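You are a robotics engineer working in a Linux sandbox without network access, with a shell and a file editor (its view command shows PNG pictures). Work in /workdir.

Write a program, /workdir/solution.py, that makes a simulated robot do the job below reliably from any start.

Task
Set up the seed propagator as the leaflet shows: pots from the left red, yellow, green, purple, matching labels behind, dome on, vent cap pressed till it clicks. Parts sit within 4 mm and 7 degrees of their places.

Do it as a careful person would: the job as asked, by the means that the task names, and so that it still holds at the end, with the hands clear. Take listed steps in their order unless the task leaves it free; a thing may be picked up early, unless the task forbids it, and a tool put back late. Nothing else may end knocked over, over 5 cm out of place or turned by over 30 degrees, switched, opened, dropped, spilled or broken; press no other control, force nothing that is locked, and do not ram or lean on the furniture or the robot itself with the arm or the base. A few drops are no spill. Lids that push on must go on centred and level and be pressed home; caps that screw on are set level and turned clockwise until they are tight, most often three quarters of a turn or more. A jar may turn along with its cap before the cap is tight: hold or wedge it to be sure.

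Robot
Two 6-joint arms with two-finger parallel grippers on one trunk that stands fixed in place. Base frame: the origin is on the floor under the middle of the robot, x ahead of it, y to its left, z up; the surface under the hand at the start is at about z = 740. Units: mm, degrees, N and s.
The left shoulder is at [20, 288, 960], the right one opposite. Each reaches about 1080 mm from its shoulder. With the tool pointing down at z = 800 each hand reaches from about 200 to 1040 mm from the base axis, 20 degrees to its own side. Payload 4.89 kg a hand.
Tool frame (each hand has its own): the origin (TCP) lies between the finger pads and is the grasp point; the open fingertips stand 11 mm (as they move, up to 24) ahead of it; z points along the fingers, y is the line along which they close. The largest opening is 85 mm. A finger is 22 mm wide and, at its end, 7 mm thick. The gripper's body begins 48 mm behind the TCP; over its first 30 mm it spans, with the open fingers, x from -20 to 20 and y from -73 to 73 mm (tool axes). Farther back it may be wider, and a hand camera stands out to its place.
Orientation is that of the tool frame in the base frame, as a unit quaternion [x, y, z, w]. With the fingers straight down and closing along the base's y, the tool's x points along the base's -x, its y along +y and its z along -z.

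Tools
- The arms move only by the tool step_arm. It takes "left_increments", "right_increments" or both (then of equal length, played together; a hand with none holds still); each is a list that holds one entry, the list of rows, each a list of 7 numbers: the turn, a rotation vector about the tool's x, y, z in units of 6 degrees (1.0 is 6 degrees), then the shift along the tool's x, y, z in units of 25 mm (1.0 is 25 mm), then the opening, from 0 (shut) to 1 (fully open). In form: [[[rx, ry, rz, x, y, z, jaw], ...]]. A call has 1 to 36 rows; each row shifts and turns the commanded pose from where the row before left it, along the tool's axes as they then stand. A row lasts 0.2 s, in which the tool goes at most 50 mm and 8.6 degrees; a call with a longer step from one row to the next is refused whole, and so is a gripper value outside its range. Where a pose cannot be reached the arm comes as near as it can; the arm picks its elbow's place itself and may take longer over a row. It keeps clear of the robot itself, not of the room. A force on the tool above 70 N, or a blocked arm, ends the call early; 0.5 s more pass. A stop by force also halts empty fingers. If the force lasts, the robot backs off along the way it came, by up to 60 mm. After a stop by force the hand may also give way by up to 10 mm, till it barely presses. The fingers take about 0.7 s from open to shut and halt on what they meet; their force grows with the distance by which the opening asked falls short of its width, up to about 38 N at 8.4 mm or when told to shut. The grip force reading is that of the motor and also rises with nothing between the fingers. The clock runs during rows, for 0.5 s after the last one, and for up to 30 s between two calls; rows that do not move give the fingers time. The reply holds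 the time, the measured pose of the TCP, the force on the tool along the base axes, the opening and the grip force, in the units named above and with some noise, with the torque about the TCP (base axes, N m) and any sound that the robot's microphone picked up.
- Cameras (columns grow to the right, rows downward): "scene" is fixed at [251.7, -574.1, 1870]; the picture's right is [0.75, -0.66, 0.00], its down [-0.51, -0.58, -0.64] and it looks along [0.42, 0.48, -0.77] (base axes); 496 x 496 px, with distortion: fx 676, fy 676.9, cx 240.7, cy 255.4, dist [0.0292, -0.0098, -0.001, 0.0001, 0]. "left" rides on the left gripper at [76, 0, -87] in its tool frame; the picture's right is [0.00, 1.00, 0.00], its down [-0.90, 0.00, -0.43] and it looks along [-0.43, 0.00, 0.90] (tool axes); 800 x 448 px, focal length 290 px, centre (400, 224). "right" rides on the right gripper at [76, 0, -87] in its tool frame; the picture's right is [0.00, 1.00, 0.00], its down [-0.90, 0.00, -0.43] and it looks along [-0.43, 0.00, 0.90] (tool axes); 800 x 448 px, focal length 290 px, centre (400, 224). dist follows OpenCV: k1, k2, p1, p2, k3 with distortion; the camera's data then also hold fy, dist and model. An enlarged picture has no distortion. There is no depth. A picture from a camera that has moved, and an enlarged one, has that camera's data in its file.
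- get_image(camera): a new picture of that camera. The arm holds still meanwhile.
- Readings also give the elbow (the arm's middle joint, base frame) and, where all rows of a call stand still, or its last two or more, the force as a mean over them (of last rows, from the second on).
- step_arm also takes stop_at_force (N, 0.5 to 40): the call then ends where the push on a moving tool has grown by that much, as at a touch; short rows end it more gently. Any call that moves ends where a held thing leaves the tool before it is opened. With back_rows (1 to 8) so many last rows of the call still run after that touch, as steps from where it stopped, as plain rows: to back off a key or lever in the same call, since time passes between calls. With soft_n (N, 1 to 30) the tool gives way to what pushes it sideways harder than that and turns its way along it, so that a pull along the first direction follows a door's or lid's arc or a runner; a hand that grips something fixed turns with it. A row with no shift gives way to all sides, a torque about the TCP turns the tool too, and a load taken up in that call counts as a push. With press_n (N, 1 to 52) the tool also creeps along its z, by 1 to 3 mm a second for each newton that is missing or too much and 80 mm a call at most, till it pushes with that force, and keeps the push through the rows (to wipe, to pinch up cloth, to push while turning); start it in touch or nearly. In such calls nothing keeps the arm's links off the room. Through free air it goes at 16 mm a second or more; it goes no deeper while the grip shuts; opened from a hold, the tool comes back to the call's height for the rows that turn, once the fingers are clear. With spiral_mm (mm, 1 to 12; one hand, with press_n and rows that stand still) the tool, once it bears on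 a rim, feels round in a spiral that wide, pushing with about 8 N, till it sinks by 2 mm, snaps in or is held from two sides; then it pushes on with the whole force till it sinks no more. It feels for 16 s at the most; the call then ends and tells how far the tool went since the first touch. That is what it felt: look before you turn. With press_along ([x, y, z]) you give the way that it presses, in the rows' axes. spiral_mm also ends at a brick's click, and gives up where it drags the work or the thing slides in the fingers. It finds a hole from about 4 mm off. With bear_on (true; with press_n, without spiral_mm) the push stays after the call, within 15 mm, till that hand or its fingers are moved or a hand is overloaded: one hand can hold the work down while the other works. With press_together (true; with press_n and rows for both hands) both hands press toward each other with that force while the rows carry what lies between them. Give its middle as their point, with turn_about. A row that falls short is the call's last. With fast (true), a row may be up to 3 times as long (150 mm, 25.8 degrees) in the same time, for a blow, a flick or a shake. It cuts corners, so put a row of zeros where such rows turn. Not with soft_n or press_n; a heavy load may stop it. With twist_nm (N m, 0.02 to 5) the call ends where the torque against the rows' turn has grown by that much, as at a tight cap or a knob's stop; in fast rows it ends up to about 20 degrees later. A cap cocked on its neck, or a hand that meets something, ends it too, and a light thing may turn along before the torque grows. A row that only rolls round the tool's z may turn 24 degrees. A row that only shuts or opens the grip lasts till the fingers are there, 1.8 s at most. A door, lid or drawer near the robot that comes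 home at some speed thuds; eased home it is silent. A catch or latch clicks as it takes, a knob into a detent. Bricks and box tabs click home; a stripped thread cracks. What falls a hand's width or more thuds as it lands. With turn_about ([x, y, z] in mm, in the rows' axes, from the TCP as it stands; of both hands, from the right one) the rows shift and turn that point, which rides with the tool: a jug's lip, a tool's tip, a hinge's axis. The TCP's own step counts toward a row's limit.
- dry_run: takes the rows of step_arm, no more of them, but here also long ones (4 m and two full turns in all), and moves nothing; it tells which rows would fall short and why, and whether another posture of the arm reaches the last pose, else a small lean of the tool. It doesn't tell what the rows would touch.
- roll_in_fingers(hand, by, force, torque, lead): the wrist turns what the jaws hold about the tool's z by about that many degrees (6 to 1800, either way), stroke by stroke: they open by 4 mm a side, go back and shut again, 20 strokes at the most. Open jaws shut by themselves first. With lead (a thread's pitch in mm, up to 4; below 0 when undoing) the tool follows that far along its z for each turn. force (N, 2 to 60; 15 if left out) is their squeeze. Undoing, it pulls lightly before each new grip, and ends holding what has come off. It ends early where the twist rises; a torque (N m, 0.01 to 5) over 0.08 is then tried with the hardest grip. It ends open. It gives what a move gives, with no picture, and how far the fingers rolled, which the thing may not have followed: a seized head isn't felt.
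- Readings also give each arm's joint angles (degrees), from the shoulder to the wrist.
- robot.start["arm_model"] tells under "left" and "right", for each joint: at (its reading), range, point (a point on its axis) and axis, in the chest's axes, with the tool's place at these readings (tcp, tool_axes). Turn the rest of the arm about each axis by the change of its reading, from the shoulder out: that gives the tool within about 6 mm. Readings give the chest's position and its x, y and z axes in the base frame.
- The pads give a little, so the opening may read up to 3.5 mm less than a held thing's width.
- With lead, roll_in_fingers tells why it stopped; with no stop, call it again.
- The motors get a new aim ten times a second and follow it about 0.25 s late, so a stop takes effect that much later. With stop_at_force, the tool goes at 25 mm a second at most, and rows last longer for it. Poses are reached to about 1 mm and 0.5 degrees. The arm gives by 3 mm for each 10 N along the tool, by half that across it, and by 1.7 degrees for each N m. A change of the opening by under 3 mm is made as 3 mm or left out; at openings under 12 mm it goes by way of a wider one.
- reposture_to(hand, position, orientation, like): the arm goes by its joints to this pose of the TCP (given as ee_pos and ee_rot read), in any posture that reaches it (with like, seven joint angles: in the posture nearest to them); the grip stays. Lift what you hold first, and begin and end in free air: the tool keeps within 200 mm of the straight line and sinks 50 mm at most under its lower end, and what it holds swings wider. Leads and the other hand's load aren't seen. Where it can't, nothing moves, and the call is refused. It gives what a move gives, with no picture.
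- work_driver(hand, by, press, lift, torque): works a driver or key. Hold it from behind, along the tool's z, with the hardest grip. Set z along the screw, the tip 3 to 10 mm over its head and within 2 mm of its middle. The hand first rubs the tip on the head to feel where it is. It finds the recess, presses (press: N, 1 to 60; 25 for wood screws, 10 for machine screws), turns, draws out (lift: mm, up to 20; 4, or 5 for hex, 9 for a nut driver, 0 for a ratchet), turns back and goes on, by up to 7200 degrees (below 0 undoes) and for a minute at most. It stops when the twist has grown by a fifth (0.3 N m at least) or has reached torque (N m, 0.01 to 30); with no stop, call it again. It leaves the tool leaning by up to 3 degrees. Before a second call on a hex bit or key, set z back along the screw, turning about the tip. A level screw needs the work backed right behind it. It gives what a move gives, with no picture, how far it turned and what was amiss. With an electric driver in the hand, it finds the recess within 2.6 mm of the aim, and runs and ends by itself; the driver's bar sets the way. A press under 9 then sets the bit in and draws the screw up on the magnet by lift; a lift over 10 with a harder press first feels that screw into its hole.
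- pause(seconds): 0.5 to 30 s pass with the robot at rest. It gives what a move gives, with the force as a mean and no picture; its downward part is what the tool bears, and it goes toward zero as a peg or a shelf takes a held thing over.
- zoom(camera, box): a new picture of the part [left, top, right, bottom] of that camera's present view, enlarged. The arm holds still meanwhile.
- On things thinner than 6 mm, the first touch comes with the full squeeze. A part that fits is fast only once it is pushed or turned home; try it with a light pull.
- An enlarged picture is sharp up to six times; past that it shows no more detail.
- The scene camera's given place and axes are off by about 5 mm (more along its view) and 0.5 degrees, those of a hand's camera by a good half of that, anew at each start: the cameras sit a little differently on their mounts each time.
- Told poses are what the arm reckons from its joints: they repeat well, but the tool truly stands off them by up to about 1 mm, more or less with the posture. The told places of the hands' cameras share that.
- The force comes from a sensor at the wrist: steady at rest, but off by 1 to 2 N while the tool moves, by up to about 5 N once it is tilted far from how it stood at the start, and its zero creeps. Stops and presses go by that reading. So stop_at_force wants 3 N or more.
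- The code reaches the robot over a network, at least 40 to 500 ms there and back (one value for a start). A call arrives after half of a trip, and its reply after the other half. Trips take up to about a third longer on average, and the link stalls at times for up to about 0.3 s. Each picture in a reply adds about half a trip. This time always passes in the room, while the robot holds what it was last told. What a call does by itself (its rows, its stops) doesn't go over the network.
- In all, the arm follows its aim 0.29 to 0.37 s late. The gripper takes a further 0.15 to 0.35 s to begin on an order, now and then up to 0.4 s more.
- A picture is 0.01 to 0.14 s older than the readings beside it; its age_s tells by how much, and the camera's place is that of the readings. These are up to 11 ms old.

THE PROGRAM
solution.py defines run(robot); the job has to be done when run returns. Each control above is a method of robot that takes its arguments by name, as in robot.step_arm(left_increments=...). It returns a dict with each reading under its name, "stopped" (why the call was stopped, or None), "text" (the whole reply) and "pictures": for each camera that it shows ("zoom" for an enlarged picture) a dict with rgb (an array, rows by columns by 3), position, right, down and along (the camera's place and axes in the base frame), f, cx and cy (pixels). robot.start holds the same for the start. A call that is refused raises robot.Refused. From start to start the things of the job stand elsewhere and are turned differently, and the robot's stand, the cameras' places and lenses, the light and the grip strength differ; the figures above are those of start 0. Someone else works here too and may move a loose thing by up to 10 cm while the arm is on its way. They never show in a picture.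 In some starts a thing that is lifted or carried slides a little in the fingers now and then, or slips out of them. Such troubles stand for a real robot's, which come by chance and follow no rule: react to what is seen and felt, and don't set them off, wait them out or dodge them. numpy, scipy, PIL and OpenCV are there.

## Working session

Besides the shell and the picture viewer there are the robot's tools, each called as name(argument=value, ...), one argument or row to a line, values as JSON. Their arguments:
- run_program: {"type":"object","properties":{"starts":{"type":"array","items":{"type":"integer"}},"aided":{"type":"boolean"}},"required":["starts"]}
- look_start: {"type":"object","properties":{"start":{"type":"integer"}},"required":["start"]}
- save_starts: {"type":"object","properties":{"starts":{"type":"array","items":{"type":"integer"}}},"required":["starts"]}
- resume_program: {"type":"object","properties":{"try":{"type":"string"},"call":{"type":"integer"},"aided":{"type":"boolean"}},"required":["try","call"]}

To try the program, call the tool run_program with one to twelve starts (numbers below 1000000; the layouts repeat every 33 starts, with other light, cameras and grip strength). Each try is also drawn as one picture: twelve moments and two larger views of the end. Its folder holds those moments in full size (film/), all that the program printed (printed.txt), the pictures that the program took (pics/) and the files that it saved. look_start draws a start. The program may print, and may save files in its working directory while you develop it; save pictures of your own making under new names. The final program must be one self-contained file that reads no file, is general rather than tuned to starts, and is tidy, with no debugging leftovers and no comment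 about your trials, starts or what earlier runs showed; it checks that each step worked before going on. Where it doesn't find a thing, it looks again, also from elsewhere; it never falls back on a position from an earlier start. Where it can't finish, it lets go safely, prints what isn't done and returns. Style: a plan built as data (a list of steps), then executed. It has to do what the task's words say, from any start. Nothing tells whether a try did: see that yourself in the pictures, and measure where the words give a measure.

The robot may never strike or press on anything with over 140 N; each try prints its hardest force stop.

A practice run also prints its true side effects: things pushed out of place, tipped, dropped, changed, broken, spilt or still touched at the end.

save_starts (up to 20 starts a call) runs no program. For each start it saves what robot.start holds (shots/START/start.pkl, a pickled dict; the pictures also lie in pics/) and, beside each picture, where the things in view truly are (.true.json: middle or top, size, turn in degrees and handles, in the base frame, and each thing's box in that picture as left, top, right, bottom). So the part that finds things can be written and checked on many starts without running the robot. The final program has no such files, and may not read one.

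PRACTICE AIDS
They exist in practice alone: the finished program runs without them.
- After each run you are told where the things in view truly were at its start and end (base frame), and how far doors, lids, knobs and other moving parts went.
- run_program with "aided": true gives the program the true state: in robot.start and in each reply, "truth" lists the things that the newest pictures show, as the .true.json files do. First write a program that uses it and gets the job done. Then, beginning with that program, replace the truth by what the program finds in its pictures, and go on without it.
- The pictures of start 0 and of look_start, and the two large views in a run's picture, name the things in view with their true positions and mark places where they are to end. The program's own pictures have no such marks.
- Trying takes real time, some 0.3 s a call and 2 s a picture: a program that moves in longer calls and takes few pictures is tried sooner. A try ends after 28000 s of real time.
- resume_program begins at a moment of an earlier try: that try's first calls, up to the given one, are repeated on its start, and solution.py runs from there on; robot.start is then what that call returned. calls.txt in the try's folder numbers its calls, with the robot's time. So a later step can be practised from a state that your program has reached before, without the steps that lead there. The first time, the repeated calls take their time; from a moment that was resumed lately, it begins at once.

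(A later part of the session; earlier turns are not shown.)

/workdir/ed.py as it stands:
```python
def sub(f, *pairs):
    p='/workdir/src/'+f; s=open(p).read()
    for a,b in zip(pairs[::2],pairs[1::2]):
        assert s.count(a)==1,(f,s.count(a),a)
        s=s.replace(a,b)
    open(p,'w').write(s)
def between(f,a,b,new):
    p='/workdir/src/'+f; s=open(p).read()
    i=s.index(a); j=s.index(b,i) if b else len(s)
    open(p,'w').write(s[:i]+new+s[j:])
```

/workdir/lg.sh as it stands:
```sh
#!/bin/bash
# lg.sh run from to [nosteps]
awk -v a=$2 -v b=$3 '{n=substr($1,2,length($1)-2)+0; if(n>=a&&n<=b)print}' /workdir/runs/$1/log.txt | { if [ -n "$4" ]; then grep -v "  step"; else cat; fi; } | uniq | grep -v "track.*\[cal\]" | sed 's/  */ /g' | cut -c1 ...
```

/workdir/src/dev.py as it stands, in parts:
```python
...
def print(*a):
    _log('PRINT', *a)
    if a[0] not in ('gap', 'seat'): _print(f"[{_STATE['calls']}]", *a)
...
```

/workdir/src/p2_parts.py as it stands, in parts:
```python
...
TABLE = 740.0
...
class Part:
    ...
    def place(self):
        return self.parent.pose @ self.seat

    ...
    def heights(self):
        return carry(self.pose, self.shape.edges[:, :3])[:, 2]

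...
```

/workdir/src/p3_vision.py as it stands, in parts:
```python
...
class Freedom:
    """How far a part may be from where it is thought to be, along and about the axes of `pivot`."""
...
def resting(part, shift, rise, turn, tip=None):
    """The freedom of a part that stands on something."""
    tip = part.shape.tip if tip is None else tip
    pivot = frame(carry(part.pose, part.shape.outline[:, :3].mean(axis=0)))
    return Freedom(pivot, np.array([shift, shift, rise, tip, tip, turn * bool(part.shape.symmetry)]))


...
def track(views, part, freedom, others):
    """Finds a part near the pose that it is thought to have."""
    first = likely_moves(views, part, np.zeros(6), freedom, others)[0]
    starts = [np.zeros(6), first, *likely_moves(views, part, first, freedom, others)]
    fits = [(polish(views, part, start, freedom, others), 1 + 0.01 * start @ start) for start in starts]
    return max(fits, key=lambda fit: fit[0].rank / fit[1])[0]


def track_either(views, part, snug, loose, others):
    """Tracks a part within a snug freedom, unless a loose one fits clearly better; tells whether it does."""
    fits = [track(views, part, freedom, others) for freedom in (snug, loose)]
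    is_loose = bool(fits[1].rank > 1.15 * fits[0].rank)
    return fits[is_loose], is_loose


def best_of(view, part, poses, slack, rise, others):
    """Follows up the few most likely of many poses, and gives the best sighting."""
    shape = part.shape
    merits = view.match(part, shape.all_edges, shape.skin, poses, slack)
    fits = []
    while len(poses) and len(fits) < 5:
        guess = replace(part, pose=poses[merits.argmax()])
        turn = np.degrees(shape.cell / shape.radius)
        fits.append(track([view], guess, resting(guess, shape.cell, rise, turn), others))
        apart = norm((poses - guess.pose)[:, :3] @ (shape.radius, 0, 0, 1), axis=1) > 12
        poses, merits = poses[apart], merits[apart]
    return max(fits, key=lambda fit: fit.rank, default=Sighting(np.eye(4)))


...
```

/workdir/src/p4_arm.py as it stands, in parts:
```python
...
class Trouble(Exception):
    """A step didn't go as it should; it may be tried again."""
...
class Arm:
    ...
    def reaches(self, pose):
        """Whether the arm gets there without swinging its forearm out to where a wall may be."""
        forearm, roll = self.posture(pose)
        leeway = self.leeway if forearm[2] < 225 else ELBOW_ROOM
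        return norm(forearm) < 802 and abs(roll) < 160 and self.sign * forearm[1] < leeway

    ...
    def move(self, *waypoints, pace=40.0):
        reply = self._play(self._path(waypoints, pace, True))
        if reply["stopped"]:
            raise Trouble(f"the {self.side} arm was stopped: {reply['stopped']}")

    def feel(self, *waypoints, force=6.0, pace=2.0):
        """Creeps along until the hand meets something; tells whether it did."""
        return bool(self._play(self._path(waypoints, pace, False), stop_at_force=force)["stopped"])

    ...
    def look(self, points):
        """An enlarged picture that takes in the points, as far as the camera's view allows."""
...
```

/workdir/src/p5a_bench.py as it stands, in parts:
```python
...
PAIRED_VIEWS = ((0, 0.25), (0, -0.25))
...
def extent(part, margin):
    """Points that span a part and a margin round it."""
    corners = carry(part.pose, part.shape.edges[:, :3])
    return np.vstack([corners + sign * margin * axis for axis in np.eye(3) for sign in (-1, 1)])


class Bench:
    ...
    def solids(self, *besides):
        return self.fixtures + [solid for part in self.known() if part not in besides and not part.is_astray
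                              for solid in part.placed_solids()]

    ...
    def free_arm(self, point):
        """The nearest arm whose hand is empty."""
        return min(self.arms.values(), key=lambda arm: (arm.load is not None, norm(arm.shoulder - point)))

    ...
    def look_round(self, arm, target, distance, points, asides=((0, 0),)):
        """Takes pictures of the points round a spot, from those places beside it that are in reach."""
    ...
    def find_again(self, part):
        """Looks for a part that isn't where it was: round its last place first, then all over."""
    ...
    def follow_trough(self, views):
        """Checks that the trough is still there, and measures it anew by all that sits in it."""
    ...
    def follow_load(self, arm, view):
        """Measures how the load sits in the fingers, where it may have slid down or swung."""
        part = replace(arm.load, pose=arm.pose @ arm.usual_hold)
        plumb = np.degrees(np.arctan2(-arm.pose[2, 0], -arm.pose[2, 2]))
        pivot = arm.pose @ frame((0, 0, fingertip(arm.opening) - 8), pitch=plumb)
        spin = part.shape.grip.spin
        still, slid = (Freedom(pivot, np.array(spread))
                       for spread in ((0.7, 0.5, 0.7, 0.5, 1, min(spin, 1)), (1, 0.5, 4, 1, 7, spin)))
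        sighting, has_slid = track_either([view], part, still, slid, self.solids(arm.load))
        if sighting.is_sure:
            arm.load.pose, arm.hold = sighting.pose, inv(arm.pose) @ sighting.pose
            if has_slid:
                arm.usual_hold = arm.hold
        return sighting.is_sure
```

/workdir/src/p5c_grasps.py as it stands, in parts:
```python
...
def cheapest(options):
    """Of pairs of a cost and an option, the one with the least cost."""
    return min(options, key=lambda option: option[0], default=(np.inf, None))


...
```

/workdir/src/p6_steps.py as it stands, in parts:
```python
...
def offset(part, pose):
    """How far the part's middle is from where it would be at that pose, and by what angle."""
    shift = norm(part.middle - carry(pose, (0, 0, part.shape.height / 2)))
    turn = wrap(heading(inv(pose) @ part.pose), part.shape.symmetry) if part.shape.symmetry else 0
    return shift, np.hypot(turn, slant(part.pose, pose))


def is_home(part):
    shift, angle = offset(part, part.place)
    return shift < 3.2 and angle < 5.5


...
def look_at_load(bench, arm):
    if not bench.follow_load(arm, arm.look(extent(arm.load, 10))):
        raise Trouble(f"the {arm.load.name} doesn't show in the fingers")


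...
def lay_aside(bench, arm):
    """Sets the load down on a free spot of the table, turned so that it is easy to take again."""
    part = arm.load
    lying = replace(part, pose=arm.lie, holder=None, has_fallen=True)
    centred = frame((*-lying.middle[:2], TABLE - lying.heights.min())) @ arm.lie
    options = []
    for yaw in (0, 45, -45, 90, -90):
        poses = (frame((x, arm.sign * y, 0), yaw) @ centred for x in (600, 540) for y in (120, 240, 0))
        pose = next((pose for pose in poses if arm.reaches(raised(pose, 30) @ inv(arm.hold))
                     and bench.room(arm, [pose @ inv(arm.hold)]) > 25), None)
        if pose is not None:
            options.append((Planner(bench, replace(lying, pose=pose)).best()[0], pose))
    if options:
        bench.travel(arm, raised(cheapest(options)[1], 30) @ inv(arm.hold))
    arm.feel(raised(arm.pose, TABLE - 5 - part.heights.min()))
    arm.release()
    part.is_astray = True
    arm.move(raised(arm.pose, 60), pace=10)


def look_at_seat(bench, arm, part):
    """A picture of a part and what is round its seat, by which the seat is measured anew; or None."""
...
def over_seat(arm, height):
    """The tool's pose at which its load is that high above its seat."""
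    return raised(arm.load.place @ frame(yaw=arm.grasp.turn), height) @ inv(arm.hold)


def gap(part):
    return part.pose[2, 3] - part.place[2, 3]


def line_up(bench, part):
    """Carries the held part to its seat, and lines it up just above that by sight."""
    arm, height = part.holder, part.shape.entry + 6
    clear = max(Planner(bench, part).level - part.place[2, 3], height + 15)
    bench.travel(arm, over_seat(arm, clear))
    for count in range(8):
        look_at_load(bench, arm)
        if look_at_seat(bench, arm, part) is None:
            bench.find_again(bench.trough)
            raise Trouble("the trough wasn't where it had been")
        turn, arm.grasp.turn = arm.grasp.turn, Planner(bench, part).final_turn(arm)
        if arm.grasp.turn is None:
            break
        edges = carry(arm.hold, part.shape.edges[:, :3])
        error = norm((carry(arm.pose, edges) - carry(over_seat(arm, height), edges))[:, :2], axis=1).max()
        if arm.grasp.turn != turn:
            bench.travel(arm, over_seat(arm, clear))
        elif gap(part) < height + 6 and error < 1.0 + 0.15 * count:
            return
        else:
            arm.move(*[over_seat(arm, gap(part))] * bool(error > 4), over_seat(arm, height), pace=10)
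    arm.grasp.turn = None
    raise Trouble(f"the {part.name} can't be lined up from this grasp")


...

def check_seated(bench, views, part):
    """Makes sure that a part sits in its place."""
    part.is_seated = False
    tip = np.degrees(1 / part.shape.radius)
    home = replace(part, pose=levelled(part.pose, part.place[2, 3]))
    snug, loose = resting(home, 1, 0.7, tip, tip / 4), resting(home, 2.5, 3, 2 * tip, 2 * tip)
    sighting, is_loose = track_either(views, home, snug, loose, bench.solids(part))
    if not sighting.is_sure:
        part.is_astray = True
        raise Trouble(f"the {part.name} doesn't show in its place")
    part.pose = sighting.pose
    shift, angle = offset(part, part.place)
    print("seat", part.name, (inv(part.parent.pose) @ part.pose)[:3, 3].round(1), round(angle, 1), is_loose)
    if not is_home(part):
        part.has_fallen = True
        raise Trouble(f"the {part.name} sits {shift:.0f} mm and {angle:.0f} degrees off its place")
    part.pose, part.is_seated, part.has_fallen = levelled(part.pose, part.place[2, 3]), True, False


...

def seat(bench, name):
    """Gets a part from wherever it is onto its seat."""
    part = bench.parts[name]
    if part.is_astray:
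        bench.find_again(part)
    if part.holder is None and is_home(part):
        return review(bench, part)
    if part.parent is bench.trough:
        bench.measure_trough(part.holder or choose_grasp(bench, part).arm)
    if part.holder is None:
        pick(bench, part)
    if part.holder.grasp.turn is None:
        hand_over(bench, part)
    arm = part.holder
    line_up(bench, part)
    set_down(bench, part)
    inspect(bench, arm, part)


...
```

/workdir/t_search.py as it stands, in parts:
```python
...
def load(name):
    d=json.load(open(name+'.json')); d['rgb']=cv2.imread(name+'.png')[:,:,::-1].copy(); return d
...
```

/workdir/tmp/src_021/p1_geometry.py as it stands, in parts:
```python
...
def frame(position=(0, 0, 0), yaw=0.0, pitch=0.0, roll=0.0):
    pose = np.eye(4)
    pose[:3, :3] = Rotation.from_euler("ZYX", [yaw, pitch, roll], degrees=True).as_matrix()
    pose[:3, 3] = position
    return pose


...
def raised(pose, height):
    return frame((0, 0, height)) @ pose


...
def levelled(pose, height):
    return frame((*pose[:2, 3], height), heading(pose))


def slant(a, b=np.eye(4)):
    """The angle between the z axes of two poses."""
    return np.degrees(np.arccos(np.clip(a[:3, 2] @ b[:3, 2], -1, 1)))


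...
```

View /workdir/tmp/m.png

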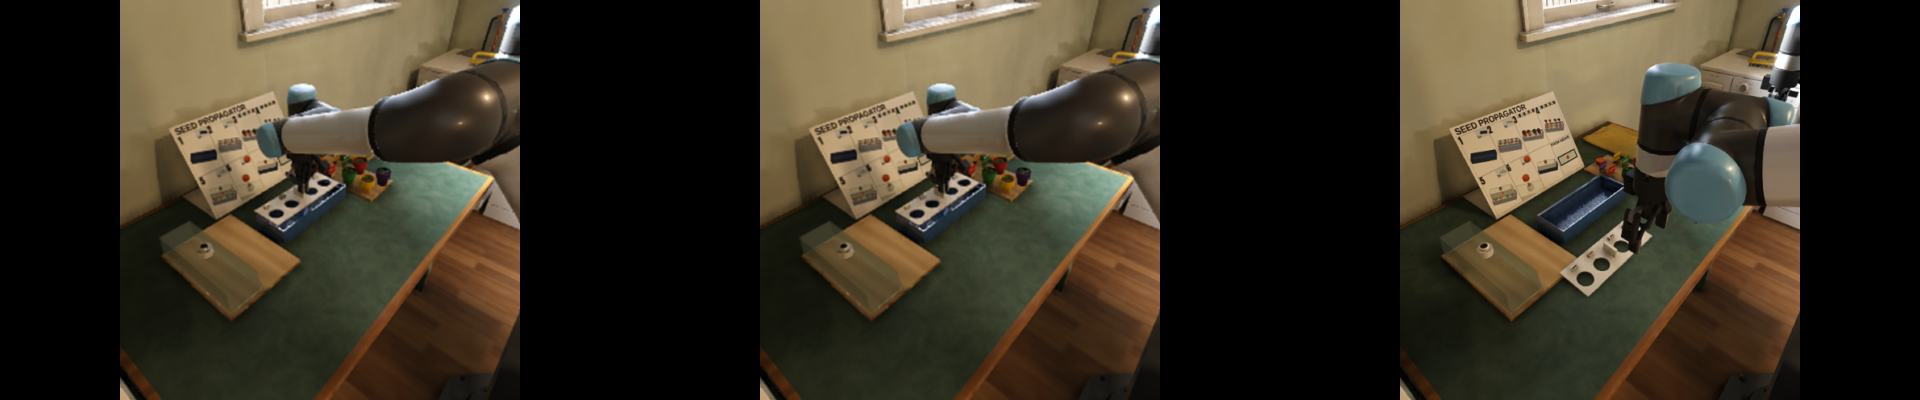

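```bash
cd /workdir && python3 - <<'EOF'
from ed import *
sub('p3_vision.py','''def best_of(view, part, poses''','''def search_held(view, part, pivot, others):
    """Looks for a part that may have slipped far between the pads, which face along the pivot's y."""
    freedom = Freedom(pivot, np.array((6, 0.5, 6, 1, 14, part.shape.grip.spin)))
    guesses = [replace(part, pose=pivot @ frame((x, 0, z)) @ inv(pivot) @ part.pose)
               for x, z in product((-14, 0, 14), (6, 20))]
    return max((track([view], guess, freedom, others) for guess in guesses), key=lambda fit: fit.rank)


def best_of(view, part, poses''')
sub('p5a_bench.py','''        sighting, has_slid = track_either([view], part, still, slid, self.solids(arm.load))
''','''        others = self.solids(arm.load)
        sighting, has_slid = track_either([view], part, still, slid, others)
        if sighting.rank < 0.42:
            slipped = search_held(view, part, pivot, others)
            if slipped.rank > 1.25 * sighting.rank:
                sighting, has_slid = slipped, True
''')
sub('p6_steps.py','''    if not bench.follow_load(arm, arm.look(extent(arm.load, 10))):
        raise Trouble(f"the {arm.load.name} doesn't show in the fingers")
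''','''    """Measures how the load is held; one that can't be made out is laid aside."""
    part = arm.load
    if not any(bench.follow_load(arm, arm.look(extent(part, margin))) for margin in (10, 30)):
        lay_aside(bench, arm)
        raise Trouble(f"the {part.name} didn't show in the fingers")
''',
'''    for yaw in (0, 45, -45, 90, -90):
        poses = (frame((x, arm.sign * y, 0), yaw) @ centred for x in (600, 540) for y in (120, 240, 0))
        pose = next((pose for pose in poses if arm.reaches(raised(pose, 30) @ inv(arm.hold))
''','''    for yaw in (0, 45, -45, 90, -90) if part.shape.radius < 50 else (0,):
        poses = (frame((x, arm.sign * y, 0), yaw) @ centred for x in (580, 530) for y in (120, 240, 0))
        pose = next((pose for pose in poses if arm.reaches(raised(pose, 45) @ inv(arm.hold))
''',
'raised(cheapest(options)[1], 30) @','raised(cheapest(options)[1], 45) @',
'arm.feel(raised(arm.pose, TABLE - 5 - part.heights.min()))','arm.feel(raised(arm.pose, TABLE - 10 - part.heights.min()))',
'''            arm.move(*[over_seat(arm, gap(part))] * bool(error > 4), over_seat(arm, height), pace=10)
''','''            level = max(gap(part), height)
            across = (raised(arm.pose, level - gap(part)), over_seat(arm, level)) if error > 4 else ()
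            arm.move(*across, over_seat(arm, height), pace=10)
''')
between('p6_steps.py','def check_seated','def seat(bench','''def sight_on_seat(bench, views, part):
    """Fits a part that should be seated to the pictures."""
    tip = np.degrees(1 / part.shape.radius)
    home = replace(part, pose=levelled(part.pose, part.place[2, 3]))
    snug, loose = resting(home, 1, 0.7, tip, tip / 4), resting(home, 2.5, 3, 2 * tip, 2 * tip)
    sighting = track_either(views, home, snug, loose, bench.solids(part))[0]
    print("seat", part.name, (inv(part.parent.pose) @ sighting.pose)[:3, 3].round(1), round(slant(sighting.pose), 1))
    return sighting


def note_seated(part, pose):
    part.pose, part.is_seated, part.has_fallen = levelled(pose, part.place[2, 3]), True, False


def review(bench, *parts):
    """Looks at parts that should be seated from two sides, and makes sure that each sits in its place."""
    target = np.mean([part.middle for part in parts], axis=0)
    points = np.vstack([extent(part, 40) for part in parts])
    for _ in range(2):
        views = bench.look_round(bench.free_arm(target), target, 230, points, PAIRED_VIEWS)
        if bench.follow_trough(views):
            break
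        bench.find_again(bench.trough)
    for part in parts:
        sighting = sight_on_seat(bench, views, part)
        part.is_seated, part.has_fallen = False, True
        if not sighting.is_sure:
            part.is_astray = True
            raise Trouble(f"the {part.name} doesn't show in its place")
        part.pose = sighting.pose
        if not is_home(part):
            shift, angle = offset(part, part.place)
            raise Trouble(f"the {part.name} sits {shift:.0f} mm and {angle:.0f} degrees off its place")
        note_seated(part, sighting.pose)


def inspect(bench, arm, part):
    """Checks a seated part from where the hand is; in any doubt, it is looked at from two sides."""
    view = look_at_seat(bench, arm, part)
    sighting = sight_on_seat(bench, [view] if view else [], part)
    if sighting.is_sure and is_home(replace(part, pose=sighting.pose)):
        note_seated(part, sighting.pose)
    else:
        review(bench, part)


''')
EOF
./build.sh
```

```text
1954 solution.py
```

run_program(
  starts=[117,118,119,120,121,122,123,124,125,126,127,128],
)

```text
start 117: the program ran to its end; ended at 556 s after 264 calls; force stops 0; side effects: none; picture: runs/024_start117/film.png
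truly, at the start (base frame, mm): stoneware trough middle [802.0, 140.0, 766.0], turned -90.0 degrees; pot plate middle [814.0, 367.0, 769.0], turned 0.0 degrees; clear dome middle [815.0, 495.0, 798.0], turned 0.0 degrees; red seedling pot middle [792.0, -163.0, 778.0], turned -90.0 degrees; tomato label middle [857.0, -77.0, 773.0], turned -90.0 degrees; yellow seedling pot middle [705.0, -77.0, 778.0], turned -90.0 degrees; pepper label middle [899.0, -163.0, 773.0], turned -90.0 degrees; green seedling pot middle [782.0, -78.0, 778.0], turned -28.0 degrees; basil label middle [857.0, -163.0, 773.0], turned -90.0 degrees; purple seedling pot middle [687.0, -153.0, 778.0], turned -15.0 degrees; eggplant label middle [899.0, -77.0, 773.0], turned -90.0 degrees; vent cap middle [945.0, -120.0, 760.0], turned -90.0 degrees; dome board middle [814.0, 431.0, 746.0], turned -90.0 degrees; seedling board middle [817.0, -120.0, 753.0], turned -90.0 degrees; yellow t-shirt middle [987.0, -335.0, 746.0], its own corners (two of the hem, then the upper outer ends) [[821.0, -459.0, 742.0], [1153.0, -459.0, 742.0], [1055.0, -356.0, 745.0], [918.0, -351.0, 745.0]], the middle of its top edge [987.0, -435.0, 746.0], 51% lying open
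truly, at the end (base frame, mm): stoneware trough middle [802.0, 140.0, 766.0], turned -90.0 degrees; pot plate middle [803.0, 140.0, 795.0], turned -90.0 degrees; clear dome middle [802.0, 140.0, 828.0], turned -90.0 degrees; red seedling pot middle [793.0, 252.0, 775.0], turned 70.0 degrees; tomato label middle [834.0, 251.0, 800.0], turned -90.0 degrees; yellow seedling pot middle [793.0, 185.0, 775.0], turned -100.0 degrees; pepper label middle [834.0, 185.0, 800.0], turned -90.0 degrees; green seedling pot middle [794.0, 95.0, 775.0], turned 47.0 degrees; basil label middle [834.0, 95.0, 800.0], turned -91.0 degrees; purple seedling pot middle [793.0, 30.0, 775.0], turned -36.0 degrees; eggplant label middle [834.0, 29.0, 800.0], turned -91.0 degrees; vent cap middle [802.0, 140.0, 876.0], turned -71.0 degrees
calls 264 cpu 99

start 118: the program ran to its end; ended at 610 s after 284 calls; force stops 0; side effects: none; picture: runs/024_start118/film.png
truly, at the start (base frame, mm): stoneware trough middle [802.0, 140.0, 766.0], turned -90.0 degrees; pot plate middle [817.0, 376.0, 769.0], turned 0.0 degrees; clear dome middle [827.0, 565.0, 798.0], turned -30.0 degrees; red seedling pot middle [792.0, -163.0, 778.0], turned -90.0 degrees; tomato label middle [857.0, -77.0, 773.0], turned -90.0 degrees; yellow seedling pot middle [705.0, -77.0, 778.0], turned -90.0 degrees; pepper label middle [899.0, -163.0, 773.0], turned -90.0 degrees; green seedling pot middle [792.0, -77.0, 778.0], turned -90.0 degrees; basil label middle [857.0, -163.0, 773.0], turned -90.0 degrees; purple seedling pot middle [705.0, -163.0, 778.0], turned -90.0 degrees; eggplant label middle [899.0, -77.0, 773.0], turned -90.0 degrees; vent cap middle [945.0, -120.0,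 760.0], turned -90.0 degrees; seedling board middle [817.0, -120.0, 753.0], turned -90.0 degrees; yellow t-shirt middle [987.0, -335.0, 746.0], its own corners (two of the hem, then the upper outer ends) [[821.0, -459.0, 742.0], [1153.0, -459.0, 742.0], [1055.0, -356.0, 745.0], [918.0, -351.0, 745.0]], the middle of its top edge [987.0, -435.0, 746.0], 51% lying open
truly, at the end (base frame, mm): stoneware trough middle [802.0, 140.0, 766.0], turned -90.0 degrees; pot plate middle [801.0, 140.0, 795.0], turned -90.0 degrees; clear dome middle [801.0, 140.0, 828.0], turned -90.0 degrees; red seedling pot middle [792.0, 251.0, 775.0], turned -10.0 degrees; tomato label middle [833.0, 251.0, 800.0], turned -89.0 degrees; yellow seedling pot middle [792.0, 185.0, 775.0], turned -95.0 degrees; pepper label middle [833.0, 185.0, 800.0], turned -90.0 degrees; green seedling pot middle [792.0, 95.0, 775.0], turned 10.0 degrees; basil label middle [832.0, 95.0, 800.0], turned -91.0 degrees; purple seedling pot middle [792.0, 29.0, 775.0], turned -110.0 degrees; eggplant label middle [832.0, 29.0, 800.0], turned -90.0 degrees; vent cap middle [800.0, 140.0, 877.0], turned -71.0 degrees
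calls 284 cpu 125

start 119: the program ran to its end; ended at 636 s after 277 calls; force stops 0; side effects: none; picture: runs/024_start119/film.png
truly, at the start (base frame, mm): stoneware trough middle [802.0, 190.0, 766.0], turned -90.0 degrees; pot plate middle [817.0, 426.0, 769.0], turned 0.0 degrees; clear dome middle [810.0, 584.0, 798.0], turned 172.0 degrees; red seedling pot middle [789.0, -121.0, 778.0], turned 59.0 degrees; tomato label middle [857.0, -27.0, 773.0], turned -90.0 degrees; yellow seedling pot middle [705.0, -27.0, 778.0], turned -90.0 degrees; pepper label middle [899.0, -113.0, 773.0], turned -90.0 degrees; green seedling pot middle [799.0, -16.0, 778.0], turned 0.0 degrees; basil label middle [857.0, -113.0, 773.0], turned -90.0 degrees; purple seedling pot middle [680.0, -96.0, 778.0], turned -98.0 degrees; eggplant label middle [899.0, -27.0, 773.0], turned -90.0 degrees; vent cap middle [945.0, -70.0, 760.0], turned -90.0 degrees; dome board middle [817.0, 490.0, 746.0], turned -90.0 degrees; seedling board middle [817.0, -70.0, 753.0], turned -90.0 degrees
truly, at the end (base frame, mm): stoneware trough middle [802.0, 190.0, 766.0], turned -90.0 degrees; pot plate middle [803.0, 190.0, 795.0], turned -90.0 degrees; clear dome middle [802.0, 190.0, 828.0], turned 90.0 degrees; red seedling pot middle [792.0, 301.0, 775.0], turned 139.0 degrees; tomato label middle [833.0, 301.0, 800.0], turned -89.0 degrees; yellow seedling pot middle [793.0, 234.0, 775.0], turned -79.0 degrees; pepper label middle [833.0, 235.0, 800.0], turned -89.0 degrees; green seedling pot middle [793.0, 145.0, 775.0], turned 60.0 degrees; basil label middle [834.0, 145.0, 800.0], turned -89.0 degrees; purple seedling pot middle [793.0, 79.0,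 775.0], turned -18.0 degrees; eggplant label middle [834.0, 79.0, 800.0], turned -89.0 degrees; vent cap middle [802.0, 190.0, 876.0], turned -71.0 degrees
calls 277 cpu 113

start 120: the program ran to its end; ended at 581 s after 274 calls; force stops 0; side effects: none; picture: runs/024_start120/film.png
truly, at the start (base frame, mm): stoneware trough middle [802.0, 190.0, 766.0], turned -90.0 degrees; pot plate middle [817.0, 426.0, 769.0], turned 0.0 degrees; clear dome middle [816.0, 578.0, 798.0], turned 15.0 degrees; red seedling pot middle [792.0, -113.0, 778.0], turned -90.0 degrees; tomato label middle [857.0, -27.0, 773.0], turned -90.0 degrees; yellow seedling pot middle [687.0, -7.0, 778.0], turned 150.0 degrees; pepper label middle [899.0, -113.0, 773.0], turned -90.0 degrees; green seedling pot middle [792.0, -27.0, 778.0], turned -90.0 degrees; basil label middle [857.0, -113.0, 773.0], turned -90.0 degrees; purple seedling pot middle [705.0, -113.0, 778.0], turned -90.0 degrees; eggplant label middle [899.0, -27.0, 773.0], turned -90.0 degrees; vent cap middle [945.0, -70.0, 760.0], turned -90.0 degrees; seedling board middle [817.0, -70.0, 753.0], turned -90.0 degrees; dome board middle [817.0, 490.0, 746.0], turned -90.0 degrees
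truly, at the end (base frame, mm): stoneware trough middle [802.0, 190.0, 766.0], turned -90.0 degrees; pot plate middle [802.0, 191.0, 795.0], turned -90.0 degrees; clear dome middle [802.0, 191.0, 828.0], turned -90.0 degrees; red seedling pot middle [792.0, 301.0, 775.0], turned -6.0 degrees; tomato label middle [833.0, 302.0, 800.0], turned -90.0 degrees; yellow seedling pot middle [793.0, 235.0, 775.0], turned 129.0 degrees; pepper label middle [833.0, 235.0, 800.0], turned -87.0 degrees; green seedling pot middle [793.0, 145.0, 775.0], turned -30.0 degrees; basil label middle [833.0, 146.0, 800.0], turned -90.0 degrees; purple seedling pot middle [792.0, 79.0, 775.0], turned -110.0 degrees; eggplant label middle [833.0, 80.0, 800.0], turned -91.0 degrees; vent cap middle [802.0, 191.0, 876.0], turned -80.0 degrees
calls 274 cpu 114

start 121: the program ran to its end; ended at 609 s after 302 calls; force stops 0; side effects: none; picture: runs/024_start121/film.png
truly, at the start (base frame, mm): stoneware trough middle [883.0, 86.0, 766.0], turned 86.0 degrees; pot plate middle [817.0, 326.0, 769.0], turned 0.0 degrees; clear dome middle [817.0, 454.0, 798.0], turned 0.0 degrees; red seedling pot middle [792.0, -213.0, 778.0], turned -90.0 degrees; tomato label middle [857.0, -127.0, 773.0], turned -90.0 degrees; yellow seedling pot middle [704.0, -112.0, 778.0], turned 99.0 degrees; pepper label middle [899.0, -213.0, 773.0], turned -90.0 degrees; green seedling pot middle [792.0, -127.0, 778.0], turned -90.0 degrees; basil label middle [857.0, -213.0, 773.0], turned -90.0 degrees; purple seedling pot middle [705.0, -213.0, 778.0], turned -90.0 degrees; eggplant label middle [899.0, -127.0, 773.0], turned -90.0 degrees; vent cap middle [945.0, -170.0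, 760.0], turned -90.0 degrees; dome board middle [817.0, 390.0, 746.0], turned -90.0 degrees
truly, at the end (base frame, mm): stoneware trough middle [883.0, 86.0, 766.0], turned 86.0 degrees; pot plate middle [884.0, 86.0, 795.0], turned -94.0 degrees; clear dome middle [883.0, 86.0, 828.0], turned -94.0 degrees; red seedling pot middle [882.0, 198.0, 775.0], turned -24.0 degrees; tomato label middle [922.0, 195.0, 800.0], turned -95.0 degrees; yellow seedling pot middle [876.0, 132.0, 775.0], turned 85.0 degrees; pepper label middle [918.0, 129.0, 800.0], turned -93.0 degrees; green seedling pot middle [871.0, 43.0, 775.0], turned -24.0 degrees; basil label middle [911.0, 40.0, 800.0], turned -94.0 degrees; purple seedling pot middle [867.0, -23.0, 775.0], turned -104.0 degrees; eggplant label middle [907.0, -27.0, 800.0], turned -93.0 degrees; vent cap middle [883.0, 86.0, 876.0], turned -74.0 degrees; dome board middle [817.0, 390.0, 746.0], turned -90.0 degrees
calls 302 cpu 126

start 122: the program ran to its end; ended at 559 s after 268 calls; force stops 0; side effects: none; picture: runs/024_start122/film.png
truly, at the start (base frame, mm): stoneware trough middle [802.0, 90.0, 766.0], turned -90.0 degrees; pot plate middle [759.0, 316.0, 769.0], turned -4.0 degrees; clear dome middle [811.0, 513.0, 798.0], turned -16.0 degrees; red seedling pot middle [790.0, -211.0, 778.0], turned -89.0 degrees; tomato label middle [854.0, -124.0, 773.0], turned -89.0 degrees; yellow seedling pot middle [684.0, -138.0, 778.0], turned -96.0 degrees; pepper label middle [897.0, -209.0, 773.0], turned -89.0 degrees; green seedling pot middle [789.0, -125.0, 778.0], turned -89.0 degrees; basil label middle [855.0, -210.0, 773.0], turned -89.0 degrees; purple seedling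 pot middle [703.0, -213.0, 778.0], turned -89.0 degrees; eggplant label middle [896.0, -123.0, 773.0], turned -89.0 degrees; vent cap middle [942.0, -165.0, 760.0], turned -89.0 degrees; seedling board middle [814.0, -168.0, 753.0], turned -89.0 degrees; dome board middle [817.0, 390.0, 746.0], turned -90.0 degrees
truly, at the end (base frame, mm): stoneware trough middle [802.0, 90.0, 766.0], turned -90.0 degrees; pot plate middle [803.0, 89.0, 795.0], turned -90.0 degrees; clear dome middle [803.0, 89.0, 828.0], turned -90.0 degrees; red seedling pot middle [793.0, 200.0, 775.0], turned -59.0 degrees; tomato label middle [834.0, 200.0, 800.0], turned -88.0 degrees; yellow seedling pot middle [793.0, 134.0, 775.0], turned -106.0 degrees; pepper label middle [834.0, 134.0, 800.0], turned -89.0 degrees; green seedling pot middle [793.0, 45.0, 775.0], turned -59.0 degrees; basil label middle [834.0, 44.0, 800.0], turned -89.0 degrees; purple seedling pot middle [793.0, -22.0, 775.0], turned -50.0 degrees; eggplant label middle [834.0, -22.0, 800.0], turned -90.0 degrees; vent cap middle [803.0, 89.0, 876.0], turned -69.0 degrees; dome board middle [818.0, 390.0, 746.0], turned -90.0 degrees
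calls 268 cpu 104

start 123: the program ran to its end; ended at 579 s after 285 calls; force stops 0; side effects: none; picture: runs/024_start123/film.png
truly, at the start (base frame, mm): stoneware trough middle [802.0, 140.0, 766.0], turned -90.0 degrees; pot plate middle [816.0, 372.0, 769.0], turned 1.0 degrees; clear dome middle [830.0, 497.0, 798.0], turned -2.0 degrees; red seedling pot middle [792.0, -163.0, 778.0], turned -90.0 degrees; tomato label middle [857.0, -77.0, 773.0], turned -90.0 degrees; yellow seedling pot middle [705.0, -77.0, 778.0], turned -90.0 degrees; pepper label middle [899.0, -163.0, 773.0], turned -90.0 degrees; green seedling pot middle [789.0, -94.0, 778.0], turned -1.0 degrees; basil label middle [857.0, -163.0, 773.0], turned -90.0 degrees; purple seedling pot middle [705.0, -163.0, 778.0], turned -90.0 degrees; eggplant label middle [899.0, -77.0, 773.0], turned -90.0 degrees; vent cap middle [945.0, -120.0, 760.0], turned -90.0 degrees; dome board middle [815.0, 436.0, 746.0], turned -89.0 degrees; seedling board middle [817.0, -120.0, 753.0], turned -90.0 degrees
truly, at the end (base frame, mm): stoneware trough middle [802.0, 140.0, 766.0], turned -90.0 degrees; pot plate middle [802.0, 141.0, 795.0], turned -90.0 degrees; clear dome middle [802.0, 141.0, 828.0], turned -91.0 degrees; red seedling pot middle [792.0, 252.0, 775.0], turned 80.0 degrees; tomato label middle [834.0, 252.0, 800.0], turned -90.0 degrees; yellow seedling pot middle [793.0, 186.0, 775.0], turned -97.0 degrees; pepper label middle [834.0, 186.0, 800.0], turned -90.0 degrees; green seedling pot middle [793.0, 95.0, 775.0], turned 68.0 degrees; basil label middle [833.0, 96.0, 800.0], turned -90.0 degrees; purple seedling pot middle [793.0, 30.0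, 775.0], turned -112.0 degrees; eggplant label middle [833.0, 29.0, 800.0], turned -89.0 degrees; vent cap middle [802.0, 141.0, 876.0], turned -70.0 degrees
calls 285 cpu 122

start 124: the program ran to its end; ended at 528 s after 269 calls; force stops 0; side effects: none; picture: runs/024_start124/film.png
truly, at the start (base frame, mm): stoneware trough middle [852.0, 90.0, 766.0], turned -90.0 degrees; pot plate middle [867.0, 326.0, 769.0], turned 0.0 degrees; clear dome middle [867.0, 454.0, 798.0], turned 0.0 degrees; red seedling pot middle [842.0, -213.0, 778.0], turned -90.0 degrees; tomato label middle [907.0, -127.0, 773.0], turned -90.0 degrees; yellow seedling pot middle [755.0, -127.0, 778.0], turned -90.0 degrees; pepper label middle [949.0, -213.0, 773.0], turned -90.0 degrees; green seedling pot middle [842.0, -127.0, 778.0], turned -90.0 degrees; basil label middle [907.0, -213.0, 773.0], turned -90.0 degrees; purple seedling pot middle [770.0, -228.0, 778.0], turned -170.0 degrees; eggplant label middle [949.0, -127.0, 773.0], turned -90.0 degrees; vent cap middle [995.0, -170.0, 760.0], turned -90.0 degrees; seedling board middle [867.0, -170.0, 753.0], turned -90.0 degrees; dome board middle [867.0, 390.0, 746.0], turned -90.0 degrees
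truly, at the end (base frame, mm): stoneware trough middle [852.0, 90.0, 766.0], turned -90.0 degrees; pot plate middle [853.0, 91.0, 795.0], turned -90.0 degrees; clear dome middle [852.0, 90.0, 828.0], turned -90.0 degrees; red seedling pot middle [843.0, 201.0, 775.0], turned -21.0 degrees; tomato label middle [884.0, 202.0, 800.0], turned -90.0 degrees; yellow seedling pot middle [844.0, 136.0, 775.0], turned -100.0 degrees; pepper label middle [884.0, 135.0, 800.0], turned -89.0 degrees; green seedling pot middle [844.0, 45.0, 775.0], turned -61.0 degrees; basil label middle [884.0, 46.0, 800.0], turned -90.0 degrees; purple seedling pot middle [842.0, -20.0, 775.0], turned 141.0 degrees; eggplant label middle [884.0, -20.0, 800.0], turned -91.0 degrees; vent cap middle [852.0, 90.0, 877.0], turned -70.0 degrees; laundry lamp switch middle [640.0, 716.0, 1101.0], turned to 12.0 degrees (shut -12.0, open 12.0)
truly, parts that move: laundry lamp switch turns from -12 (shut) to 12 (open) degrees: 12 at the start, 12 to 12 on the way, 12 at the end
calls 269 cpu 102

start 125: the program ran to its end; ended at 822 s after 340 calls; force stops 0; side effects: none; picture: runs/024_start125/film.png
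truly, at the start (base frame, mm): stoneware trough middle [802.0, 140.0, 766.0], turned -90.0 degrees; pot plate middle [817.0, 376.0, 769.0], turned 0.0 degrees; clear dome middle [831.0, 568.0, 796.0], turned 8.0 degrees; red seedling pot middle [801.0, -162.0, 778.0], turned -6.0 degrees; tomato label middle [857.0, -77.0, 773.0], turned -90.0 degrees; yellow seedling pot middle [705.0, -77.0, 778.0], turned -90.0 degrees; pepper label middle [899.0, -163.0, 773.0], turned -90.0 degrees; green seedling pot middle [792.0, -77.0, 778.0], turned -90.0 degrees; basil label middle [857.0, -163.0, 773.0], turned -90.0 degrees; purple seedling pot middle [679.0, -158.0, 778.0], turned -30.0 degrees; eggplant label middle [899.0, -77.0, 773.0], turned -90.0 degrees; vent cap middle [945.0, -120.0, 760.0], turned -90.0 degrees; dome board middle [817.0, 440.0, 746.0], turned -90.0 degrees; seedling board middle [817.0, -120.0, 753.0], turned -90.0 degrees
truly, at the end (base frame, mm): stoneware trough middle [802.0, 140.0, 766.0], turned -90.0 degrees; pot plate middle [802.0, 140.0, 795.0], turned -90.0 degrees; clear dome middle [801.0, 140.0, 828.0], turned -90.0 degrees; red seedling pot middle [792.0, 251.0, 775.0], turned 154.0 degrees; tomato label middle [833.0, 251.0, 800.0], turned -89.0 degrees; yellow seedling pot middle [792.0, 185.0, 775.0], turned -100.0 degrees; pepper label middle [833.0, 185.0, 800.0], turned -89.0 degrees; green seedling pot middle [793.0, 95.0, 775.0], turned -38.0 degrees; basil label middle [833.0, 95.0, 800.0], turned -90.0 degrees; purple seedling pot middle [792.0, 29.0, 775.0], turned -50.0 degrees; eggplant label middle [833.0, 29.0, 800.0], turned -91.0 degrees; vent cap middle [801.0, 140.0, 876.0], turned -70.0 degrees
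[70] Trying to find all parts: not found: green label.
[156] Trying to set the green pot in: the green pot slipped out of the fingers.
calls 340 cpu 172

start 126: the program ran to its end; ended at 555 s after 286 calls; force stops 0; side effects: none; picture: runs/024_start126/film.png
truly, at the start (base frame, mm): stoneware trough middle [802.0, 140.0, 766.0], turned -90.0 degrees; pot plate middle [803.0, 378.0, 769.0], turned 3.0 degrees; clear dome middle [822.0, 567.0, 798.0], turned -153.0 degrees; red seedling pot middle [792.0, -163.0, 778.0], turned -90.0 degrees; tomato label middle [857.0, -77.0, 773.0], turned -90.0 degrees; yellow seedling pot middle [705.0, -77.0, 778.0], turned -90.0 degrees; pepper label middle [899.0, -163.0, 773.0], turned -90.0 degrees; green seedling pot middle [792.0, -77.0, 778.0], turned -90.0 degrees; basil label middle [857.0, -163.0, 773.0], turned -90.0 degrees; purple seedling pot middle [699.0, -181.0, 778.0], turned -20.0 degrees; eggplant label middle [899.0, -77.0, 773.0], turned -90.0 degrees; vent cap middle [945.0, -120.0, 760.0], turned -90.0 degrees; dome board middle [817.0, 440.0, 746.0], turned -90.0 degrees; seedling board middle [817.0, -120.0, 753.0], turned -90.0 degrees
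truly, at the end (base frame, mm): stoneware trough middle [802.0, 140.0, 766.0], turned -90.0 degrees; pot plate middle [803.0, 140.0, 795.0], turned -90.0 degrees; clear dome middle [802.0, 139.0, 828.0], turned 90.0 degrees; red seedling pot middle [794.0, 251.0, 775.0], turned -10.0 degrees; tomato label middle [834.0, 251.0, 800.0], turned -89.0 degrees; yellow seedling pot middle [793.0, 185.0, 775.0], turned -100.0 degrees; pepper label middle [834.0, 185.0, 800.0], turned -90.0 degrees; green seedling pot middle [793.0, 95.0, 775.0], turned -20.0 degrees; basil label middle [834.0, 95.0, 800.0], turned -90.0 degrees; purple seedling pot middle [793.0, 29.0, 775.0], turned -40.0 degrees; eggplant label middle [834.0, 29.0, 800.0], turned -92.0 degrees; vent cap middle [802.0, 139.0, 876.0], turned -70.0 degrees
[253] Trying to set the vent cap on: the cap slipped out of the fingers.
calls 286 cpu 128

start 127: the program ran to its end; ended at 553 s after 272 calls; force stops 0; side effects: none; picture: runs/024_start127/film.png
truly, at the start (base frame, mm): stoneware trough middle [802.0, 190.0, 766.0], turned -90.0 degrees; pot plate middle [817.0, 426.0, 769.0], turned 0.0 degrees; clear dome middle [834.0, 625.0, 795.0], turned 165.0 degrees; red seedling pot middle [792.0, -113.0, 778.0], turned -90.0 degrees; tomato label middle [857.0, -27.0, 773.0], turned -90.0 degrees; yellow seedling pot middle [705.0, -27.0, 778.0], turned -90.0 degrees; pepper label middle [899.0, -113.0, 773.0], turned -90.0 degrees; green seedling pot middle [784.0, -15.0, 778.0], turned 167.0 degrees; basil label middle [857.0, -113.0, 773.0], turned -90.0 degrees; purple seedling pot middle [705.0, -113.0, 778.0], turned -90.0 degrees; eggplant label middle [899.0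, -27.0, 773.0], turned -90.0 degrees; vent cap middle [945.0, -70.0, 760.0], turned -90.0 degrees; dome board middle [817.0, 490.0, 746.0], turned -90.0 degrees
truly, at the end (base frame, mm): stoneware trough middle [802.0, 190.0, 766.0], turned -90.0 degrees; pot plate middle [801.0, 191.0, 795.0], turned -90.0 degrees; clear dome middle [801.0, 190.0, 828.0], turned 90.0 degrees; red seedling pot middle [792.0, 302.0, 775.0], turned -10.0 degrees; tomato label middle [832.0, 302.0, 800.0], turned -90.0 degrees; yellow seedling pot middle [792.0, 235.0, 775.0], turned -110.0 degrees; pepper label middle [832.0, 236.0, 800.0], turned -91.0 degrees; green seedling pot middle [791.0, 145.0, 775.0], turned -133.0 degrees; basil label middle [832.0, 146.0, 800.0], turned -91.0 degrees; purple seedling pot middle [792.0, 80.0, 775.0], turned -110.0 degrees; eggplant label middle [832.0, 80.0, 800.0], turned -90.0 degrees; vent cap middle [801.0, 190.0, 876.0], turned -71.0 degrees
calls 272 cpu 111

start 128: the program ran to its end; ended at 526 s after 266 calls; force stops 0; side effects: none; picture: runs/024_start128/film.png
truly, at the start (base frame, mm): stoneware trough middle [802.0, 140.0, 766.0], turned -90.0 degrees; pot plate middle [817.0, 376.0, 769.0], turned 0.0 degrees; clear dome middle [817.0, 504.0, 798.0], turned 0.0 degrees; red seedling pot middle [786.0, -152.0, 778.0], turned 112.0 degrees; tomato label middle [857.0, -77.0, 773.0], turned -90.0 degrees; yellow seedling pot middle [688.0, -76.0, 778.0], turned 82.0 degrees; pepper label middle [899.0, -163.0, 773.0], turned -90.0 degrees; green seedling pot middle [792.0, -77.0, 778.0], turned -90.0 degrees; basil label middle [857.0, -163.0, 773.0], turned -90.0 degrees; purple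 seedling pot middle [705.0, -163.0, 778.0], turned -90.0 degrees; eggplant label middle [899.0, -77.0, 773.0], turned -90.0 degrees; vent cap middle [945.0, -120.0, 760.0], turned -90.0 degrees; seedling board middle [817.0, -120.0, 753.0], turned -90.0 degrees
truly, at the end (base frame, mm): stoneware trough middle [802.0, 140.0, 766.0], turned -90.0 degrees; pot plate middle [803.0, 140.0, 795.0], turned -90.0 degrees; clear dome middle [801.0, 140.0, 828.0], turned -90.0 degrees; red seedling pot middle [793.0, 250.0, 775.0], turned -78.0 degrees; tomato label middle [834.0, 251.0, 800.0], turned -90.0 degrees; yellow seedling pot middle [793.0, 185.0, 775.0], turned 72.0 degrees; pepper label middle [834.0, 185.0, 800.0], turned -90.0 degrees; green seedling pot middle [793.0, 95.0, 775.0], turned -20.0 degrees; basil label middle [833.0, 94.0, 800.0], turned -90.0 degrees; purple seedling pot middle [792.0, 29.0, 775.0], turned -110.0 degrees; eggplant label middle [833.0, 28.0, 800.0], turned -90.0 degrees; vent cap middle [801.0, 140.0, 876.0], turned -71.0 degrees
calls 266 cpu 104
```

```bash
cd /workdir && ./lg.sh 024_start125 36 80 x | grep -v "h0.00" | grep "green label\|PRINT\|mount"; ./lg.sh 024_start117 52 66 x; ./lg.sh 024_start121 0 400 x | grep -v "OK\|h0.00\|PRINT \(seat\|gap\)" | head -50
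```

```text
[38] mount [ 1.67 2.46 -9.46] [-0.22 -0.12 -0.36] misfit 0.45 32 [('red pot', ''), ('yellow pot', ''), ('green pot', ''), ('purple pot', '')]
[38] mount [ 1.67 2.45 -9.46] [-0.23 -0.12 -0.36] misfit 0.45 32 [('red pot', ''), ('yellow pot', ''), ('green pot', ''), ('purple pot', '')]
[43] search green label OK h1.00 s0.72 c0.65 m0.42 [ 855.7 -161.3 752.4] 90.6 t0.1 
[43] search green label OK h1.00 s0.70 c0.66 m0.47 [ 860.6 -171.3 739.9] 90.1 t0.1 
[46] search green label OK h1.00 s0.81 c0.70 m0.47 [ 857.3 -163.2 751.9] 89.6 t0.1 
[46] search green label OK h1.00 s0.83 c0.64 m0.43 [ 859.7 -163.5 740. ] 90.4 t0.1 
[48] search green label OK h1.00 s0.88 c0.50 m0.38 [ 857.5 -163.3 751.8] 90.0 t0.1 
[48] search green label OK h1.00 s0.63 c0.50 m0.33 [ 860. -163.6 740. ] 89.8 t0.2 
[54] search green label OK h0.78 s0.77 c0.55 m0.38 [ 857. -162.9 751.7] 90.1 t0.1 
[54] search green label OK h0.82 s0.73 c0.57 m0.42 [ 862.4 -172.3 739.8] 89.2 t0.2 
[56] search green label OK h1.00 s0.86 c0.53 m0.37 [ 857.2 -163.5 751.9] 90.3 t0.1 
[56] search green label OK h1.00 s0.86 c0.54 m0.38 [ 859.9 -158.7 740. ] 90.7 t0.2 
[64] search green label no h0.56 s0.47 c0.67 m0.23 [774.2 -79.8 752.4] 114.0 t0.0 
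[64] search green label no h0.58 s0.48 c0.32 m0.10 [773.9 -71.4 740.1] 38.2 t0.0 
[70] search green label OK h0.53 s0.90 c0.85 m0.56 [ 855.9 -163.1 752.1] 96.5 t0.1 
[70] search green label OK h0.51 s0.72 c0.97 m0.61 [ 864.6 -160.5 740.2] 89.8 t0.1 
[70] PRINT Trying to find all parts: not found: green label.
[75] search green label OK h1.00 s0.70 c0.65 m0.50 [ 856.1 -162.4 751.8] 90.6 t0.0 
[75] search green label OK h1.00 s0.70 c0.69 m0.58 [ 861. -172.6 739.5] 89.1 t0.1 
[78] search green label OK h1.00 s0.86 c0.68 m0.49 [ 857.3 -163. 751.9] 88.7 t0.0 
[78] search green label OK h1.00 s0.83 c0.66 m0.50 [ 862.8 -163.6 740.2] 87.7 t0.1 
[55] track plate OK h0.75 s0.84 c1.00 m0.72 [805.2 140.1 812.4] -90.0 t0.1 
[55] track plate OK h0.75 s0.85 c1.00 m0.72 [805.2 140.1 812.4] -90.0 t0.1 
[56] track propagator OK h0.37 s0.96 c1.00 m0.67 [803.3 139.8 739.9] -90.1 t0.0 
[58] track plate OK h0.76 s0.84 c1.00 m0.74 [802.6 140.3 798.4] -90.5 t0.4 
[58] track plate OK h0.76 s0.84 c1.00 m0.74 [802.7 140.3 798.4] -90.5 t0.4 
[59] track propagator OK h0.35 s0.96 c1.00 m0.73 [803.3 139.9 739.9] -90.1 t0.0 
[61] track plate OK h0.75 s0.78 c1.00 m0.74 [802.8 140.1 798.5] -89.9 t0.1 
[61] track plate OK h0.75 s0.77 c1.00 m0.73 [802.8 140.1 798.5] -89.9 t0.1 
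[62] track propagator OK h0.35 s0.99 c1.00 m0.73 [803.4 139.7 740. ] -90.1 t0.0 
[63] PRINT gap plate -0.1
[66] track propagator OK h0.69 s0.94 c1.00 m0.70 [803.1 140. 740.1] -90.1 t0.0 
[66] track plate OK h0.97 s0.95 c1.00 m0.80 [803.6 140.5 778.1] -89.9 t0.0 
[66] track plate OK h0.97 s0.95 c1.00 m0.80 [803.5 140.5 778.1] -89.9 t0.1 
[66] PRINT seat plate [-0.5 0.4 38. ] 0.0
[66] route red pot 15 [-4. 2. 59.] left w 52 slant 20 rel 20 yaw -30 turn -110 4s
[19] mount [ 0.89 -0.76 -2.11] [-0.01 -0.05 0.16] misfit 0.28 8 [('plate', '')]
[19] mount [ 0.89 -0.76 -2.11] [-0.01 -0.05 0.16] misfit 0.28 8 [('plate', '')]
[22] search plate no h0.94 s0.38 c1.00 m0.32 [900.3 86.4 760.4] -93.8 t0.9 
[38] mount [ 0.52 -1.5 -1.59] [-0.06 -0.09 -0.03] misfit 0.38 32 [('red pot', ''), ('yellow pot', ''), ('green pot', ''), ('purple pot', '')]
[38] mount [ 0.52 -1.51 -1.59] [-0.07 -0.09 -0.03] misfit 0.38 32 [('red pot', ''), ('yellow pot', ''), ('green pot', ''), ('purple pot', '')]
[41] search yellow label no h1.00 s0.53 c0.51 m0.15 [946.9 382.2 751. ] 89.8 t0.1 
[41] search yellow label no h0.91 s0.63 c0.48 m0.10 [953.3 385.8 739.9] 90.1 t0.0 
[41] search green label no h1.00 s0.22 c0.27 m0.03 [1007.3 480.6 752.1] 11.9 t0.0 
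[41] search green label no h1.00 s0.20 c0.28 m0.03 [1013.8 486.7 740.1] 10.0 t0.0 
[41] search cap no h1.00 s0.36 c0.54 m0.18 [642.1 682. 752. ] 0.0 t0.0 
[41] search cap no h1.00 s0.36 c0.54 m0.17 [639.1 694.8 740.1] 0.0 t0.0 
[43] search green label no h0.61 s0.49 c0.75 m0.29 [ 788.9 -109. 752.3] -12.0 t0.0 
[54] search green label no h0.52 s0.31 c0.20 m0.08 [ 802.3 -115.7 740.4] 132.5 t0.2 
[64] search green label no h0.58 s0.39 c0.49 m0.20 [ 768.8 -126.5 752.1] 81.5 t0.0 
[64] search green label no h0.68 s0.67 c0.24 m0.08 [ 770.4 -127.8 740. ] 120.2 t0.0 
[70] route plate 8 [-0. -2. 34.] left w 10 slant 10 rel 10 yaw 90 turn 0 0s
[75] route plate 8 [-0. -2. 34.] left w 10 slant 10 rel 10 yaw 90 turn 0 0s
[85] track plate no h0.78 s0.33 c1.00 m0.19 [882.8 87.3 813.7] -94.2 t0.6 
[85] track plate no h0.77 s0.38 c1.00 m0.39 [884.9 86.3 802.7] -94.8 t2.5 
[93] route red pot 15 [-5. 3. 60.] left w 52 slant 25 rel 25 yaw -30 turn 160 3s
[111] route yellow pot 4 [-1. 1. 58.] left w 52 slant 5 rel 5 yaw -30 turn 80 1s
[130] route green pot 7 [-2. 1. 58.] left w 52 slant 10 rel 10 yaw -30 turn 160 2s
[149] route purple pot 15 [-4. 3. 60.] left w 52 slant 25 rel 25 yaw -40 turn 80 3s
[166] route red label 11 [-0. -4. 45.] left w 38 slant 20 rel 20 yaw 1 turn 0 0s
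[184] route yellow label 31 [-0. -9. 45.] right w 38 slant 40 rel 40 yaw 1 turn 0 0s
[187] route yellow label 31 [-0. -9. 45.] right w 38 slant 40 rel 40 yaw 0 turn 0 0s
[208] route green label 16 [-0. -6. 46.] right w 38 slant 30 rel 30 yaw 0 turn 0 0s
[229] route purple label 11 [-0. -4. 45.] right w 38 slant 20 rel 20 yaw -1 turn 0 0s
[252] route dome 11 [-0. -4. 95.] left w 38 slant 15 rel 15 yaw 90 turn 0 0s
[273] route cap 15 [-8. -1. 27.] right w 38 slant 30 rel 30 yaw 10 turn 110 1s
```

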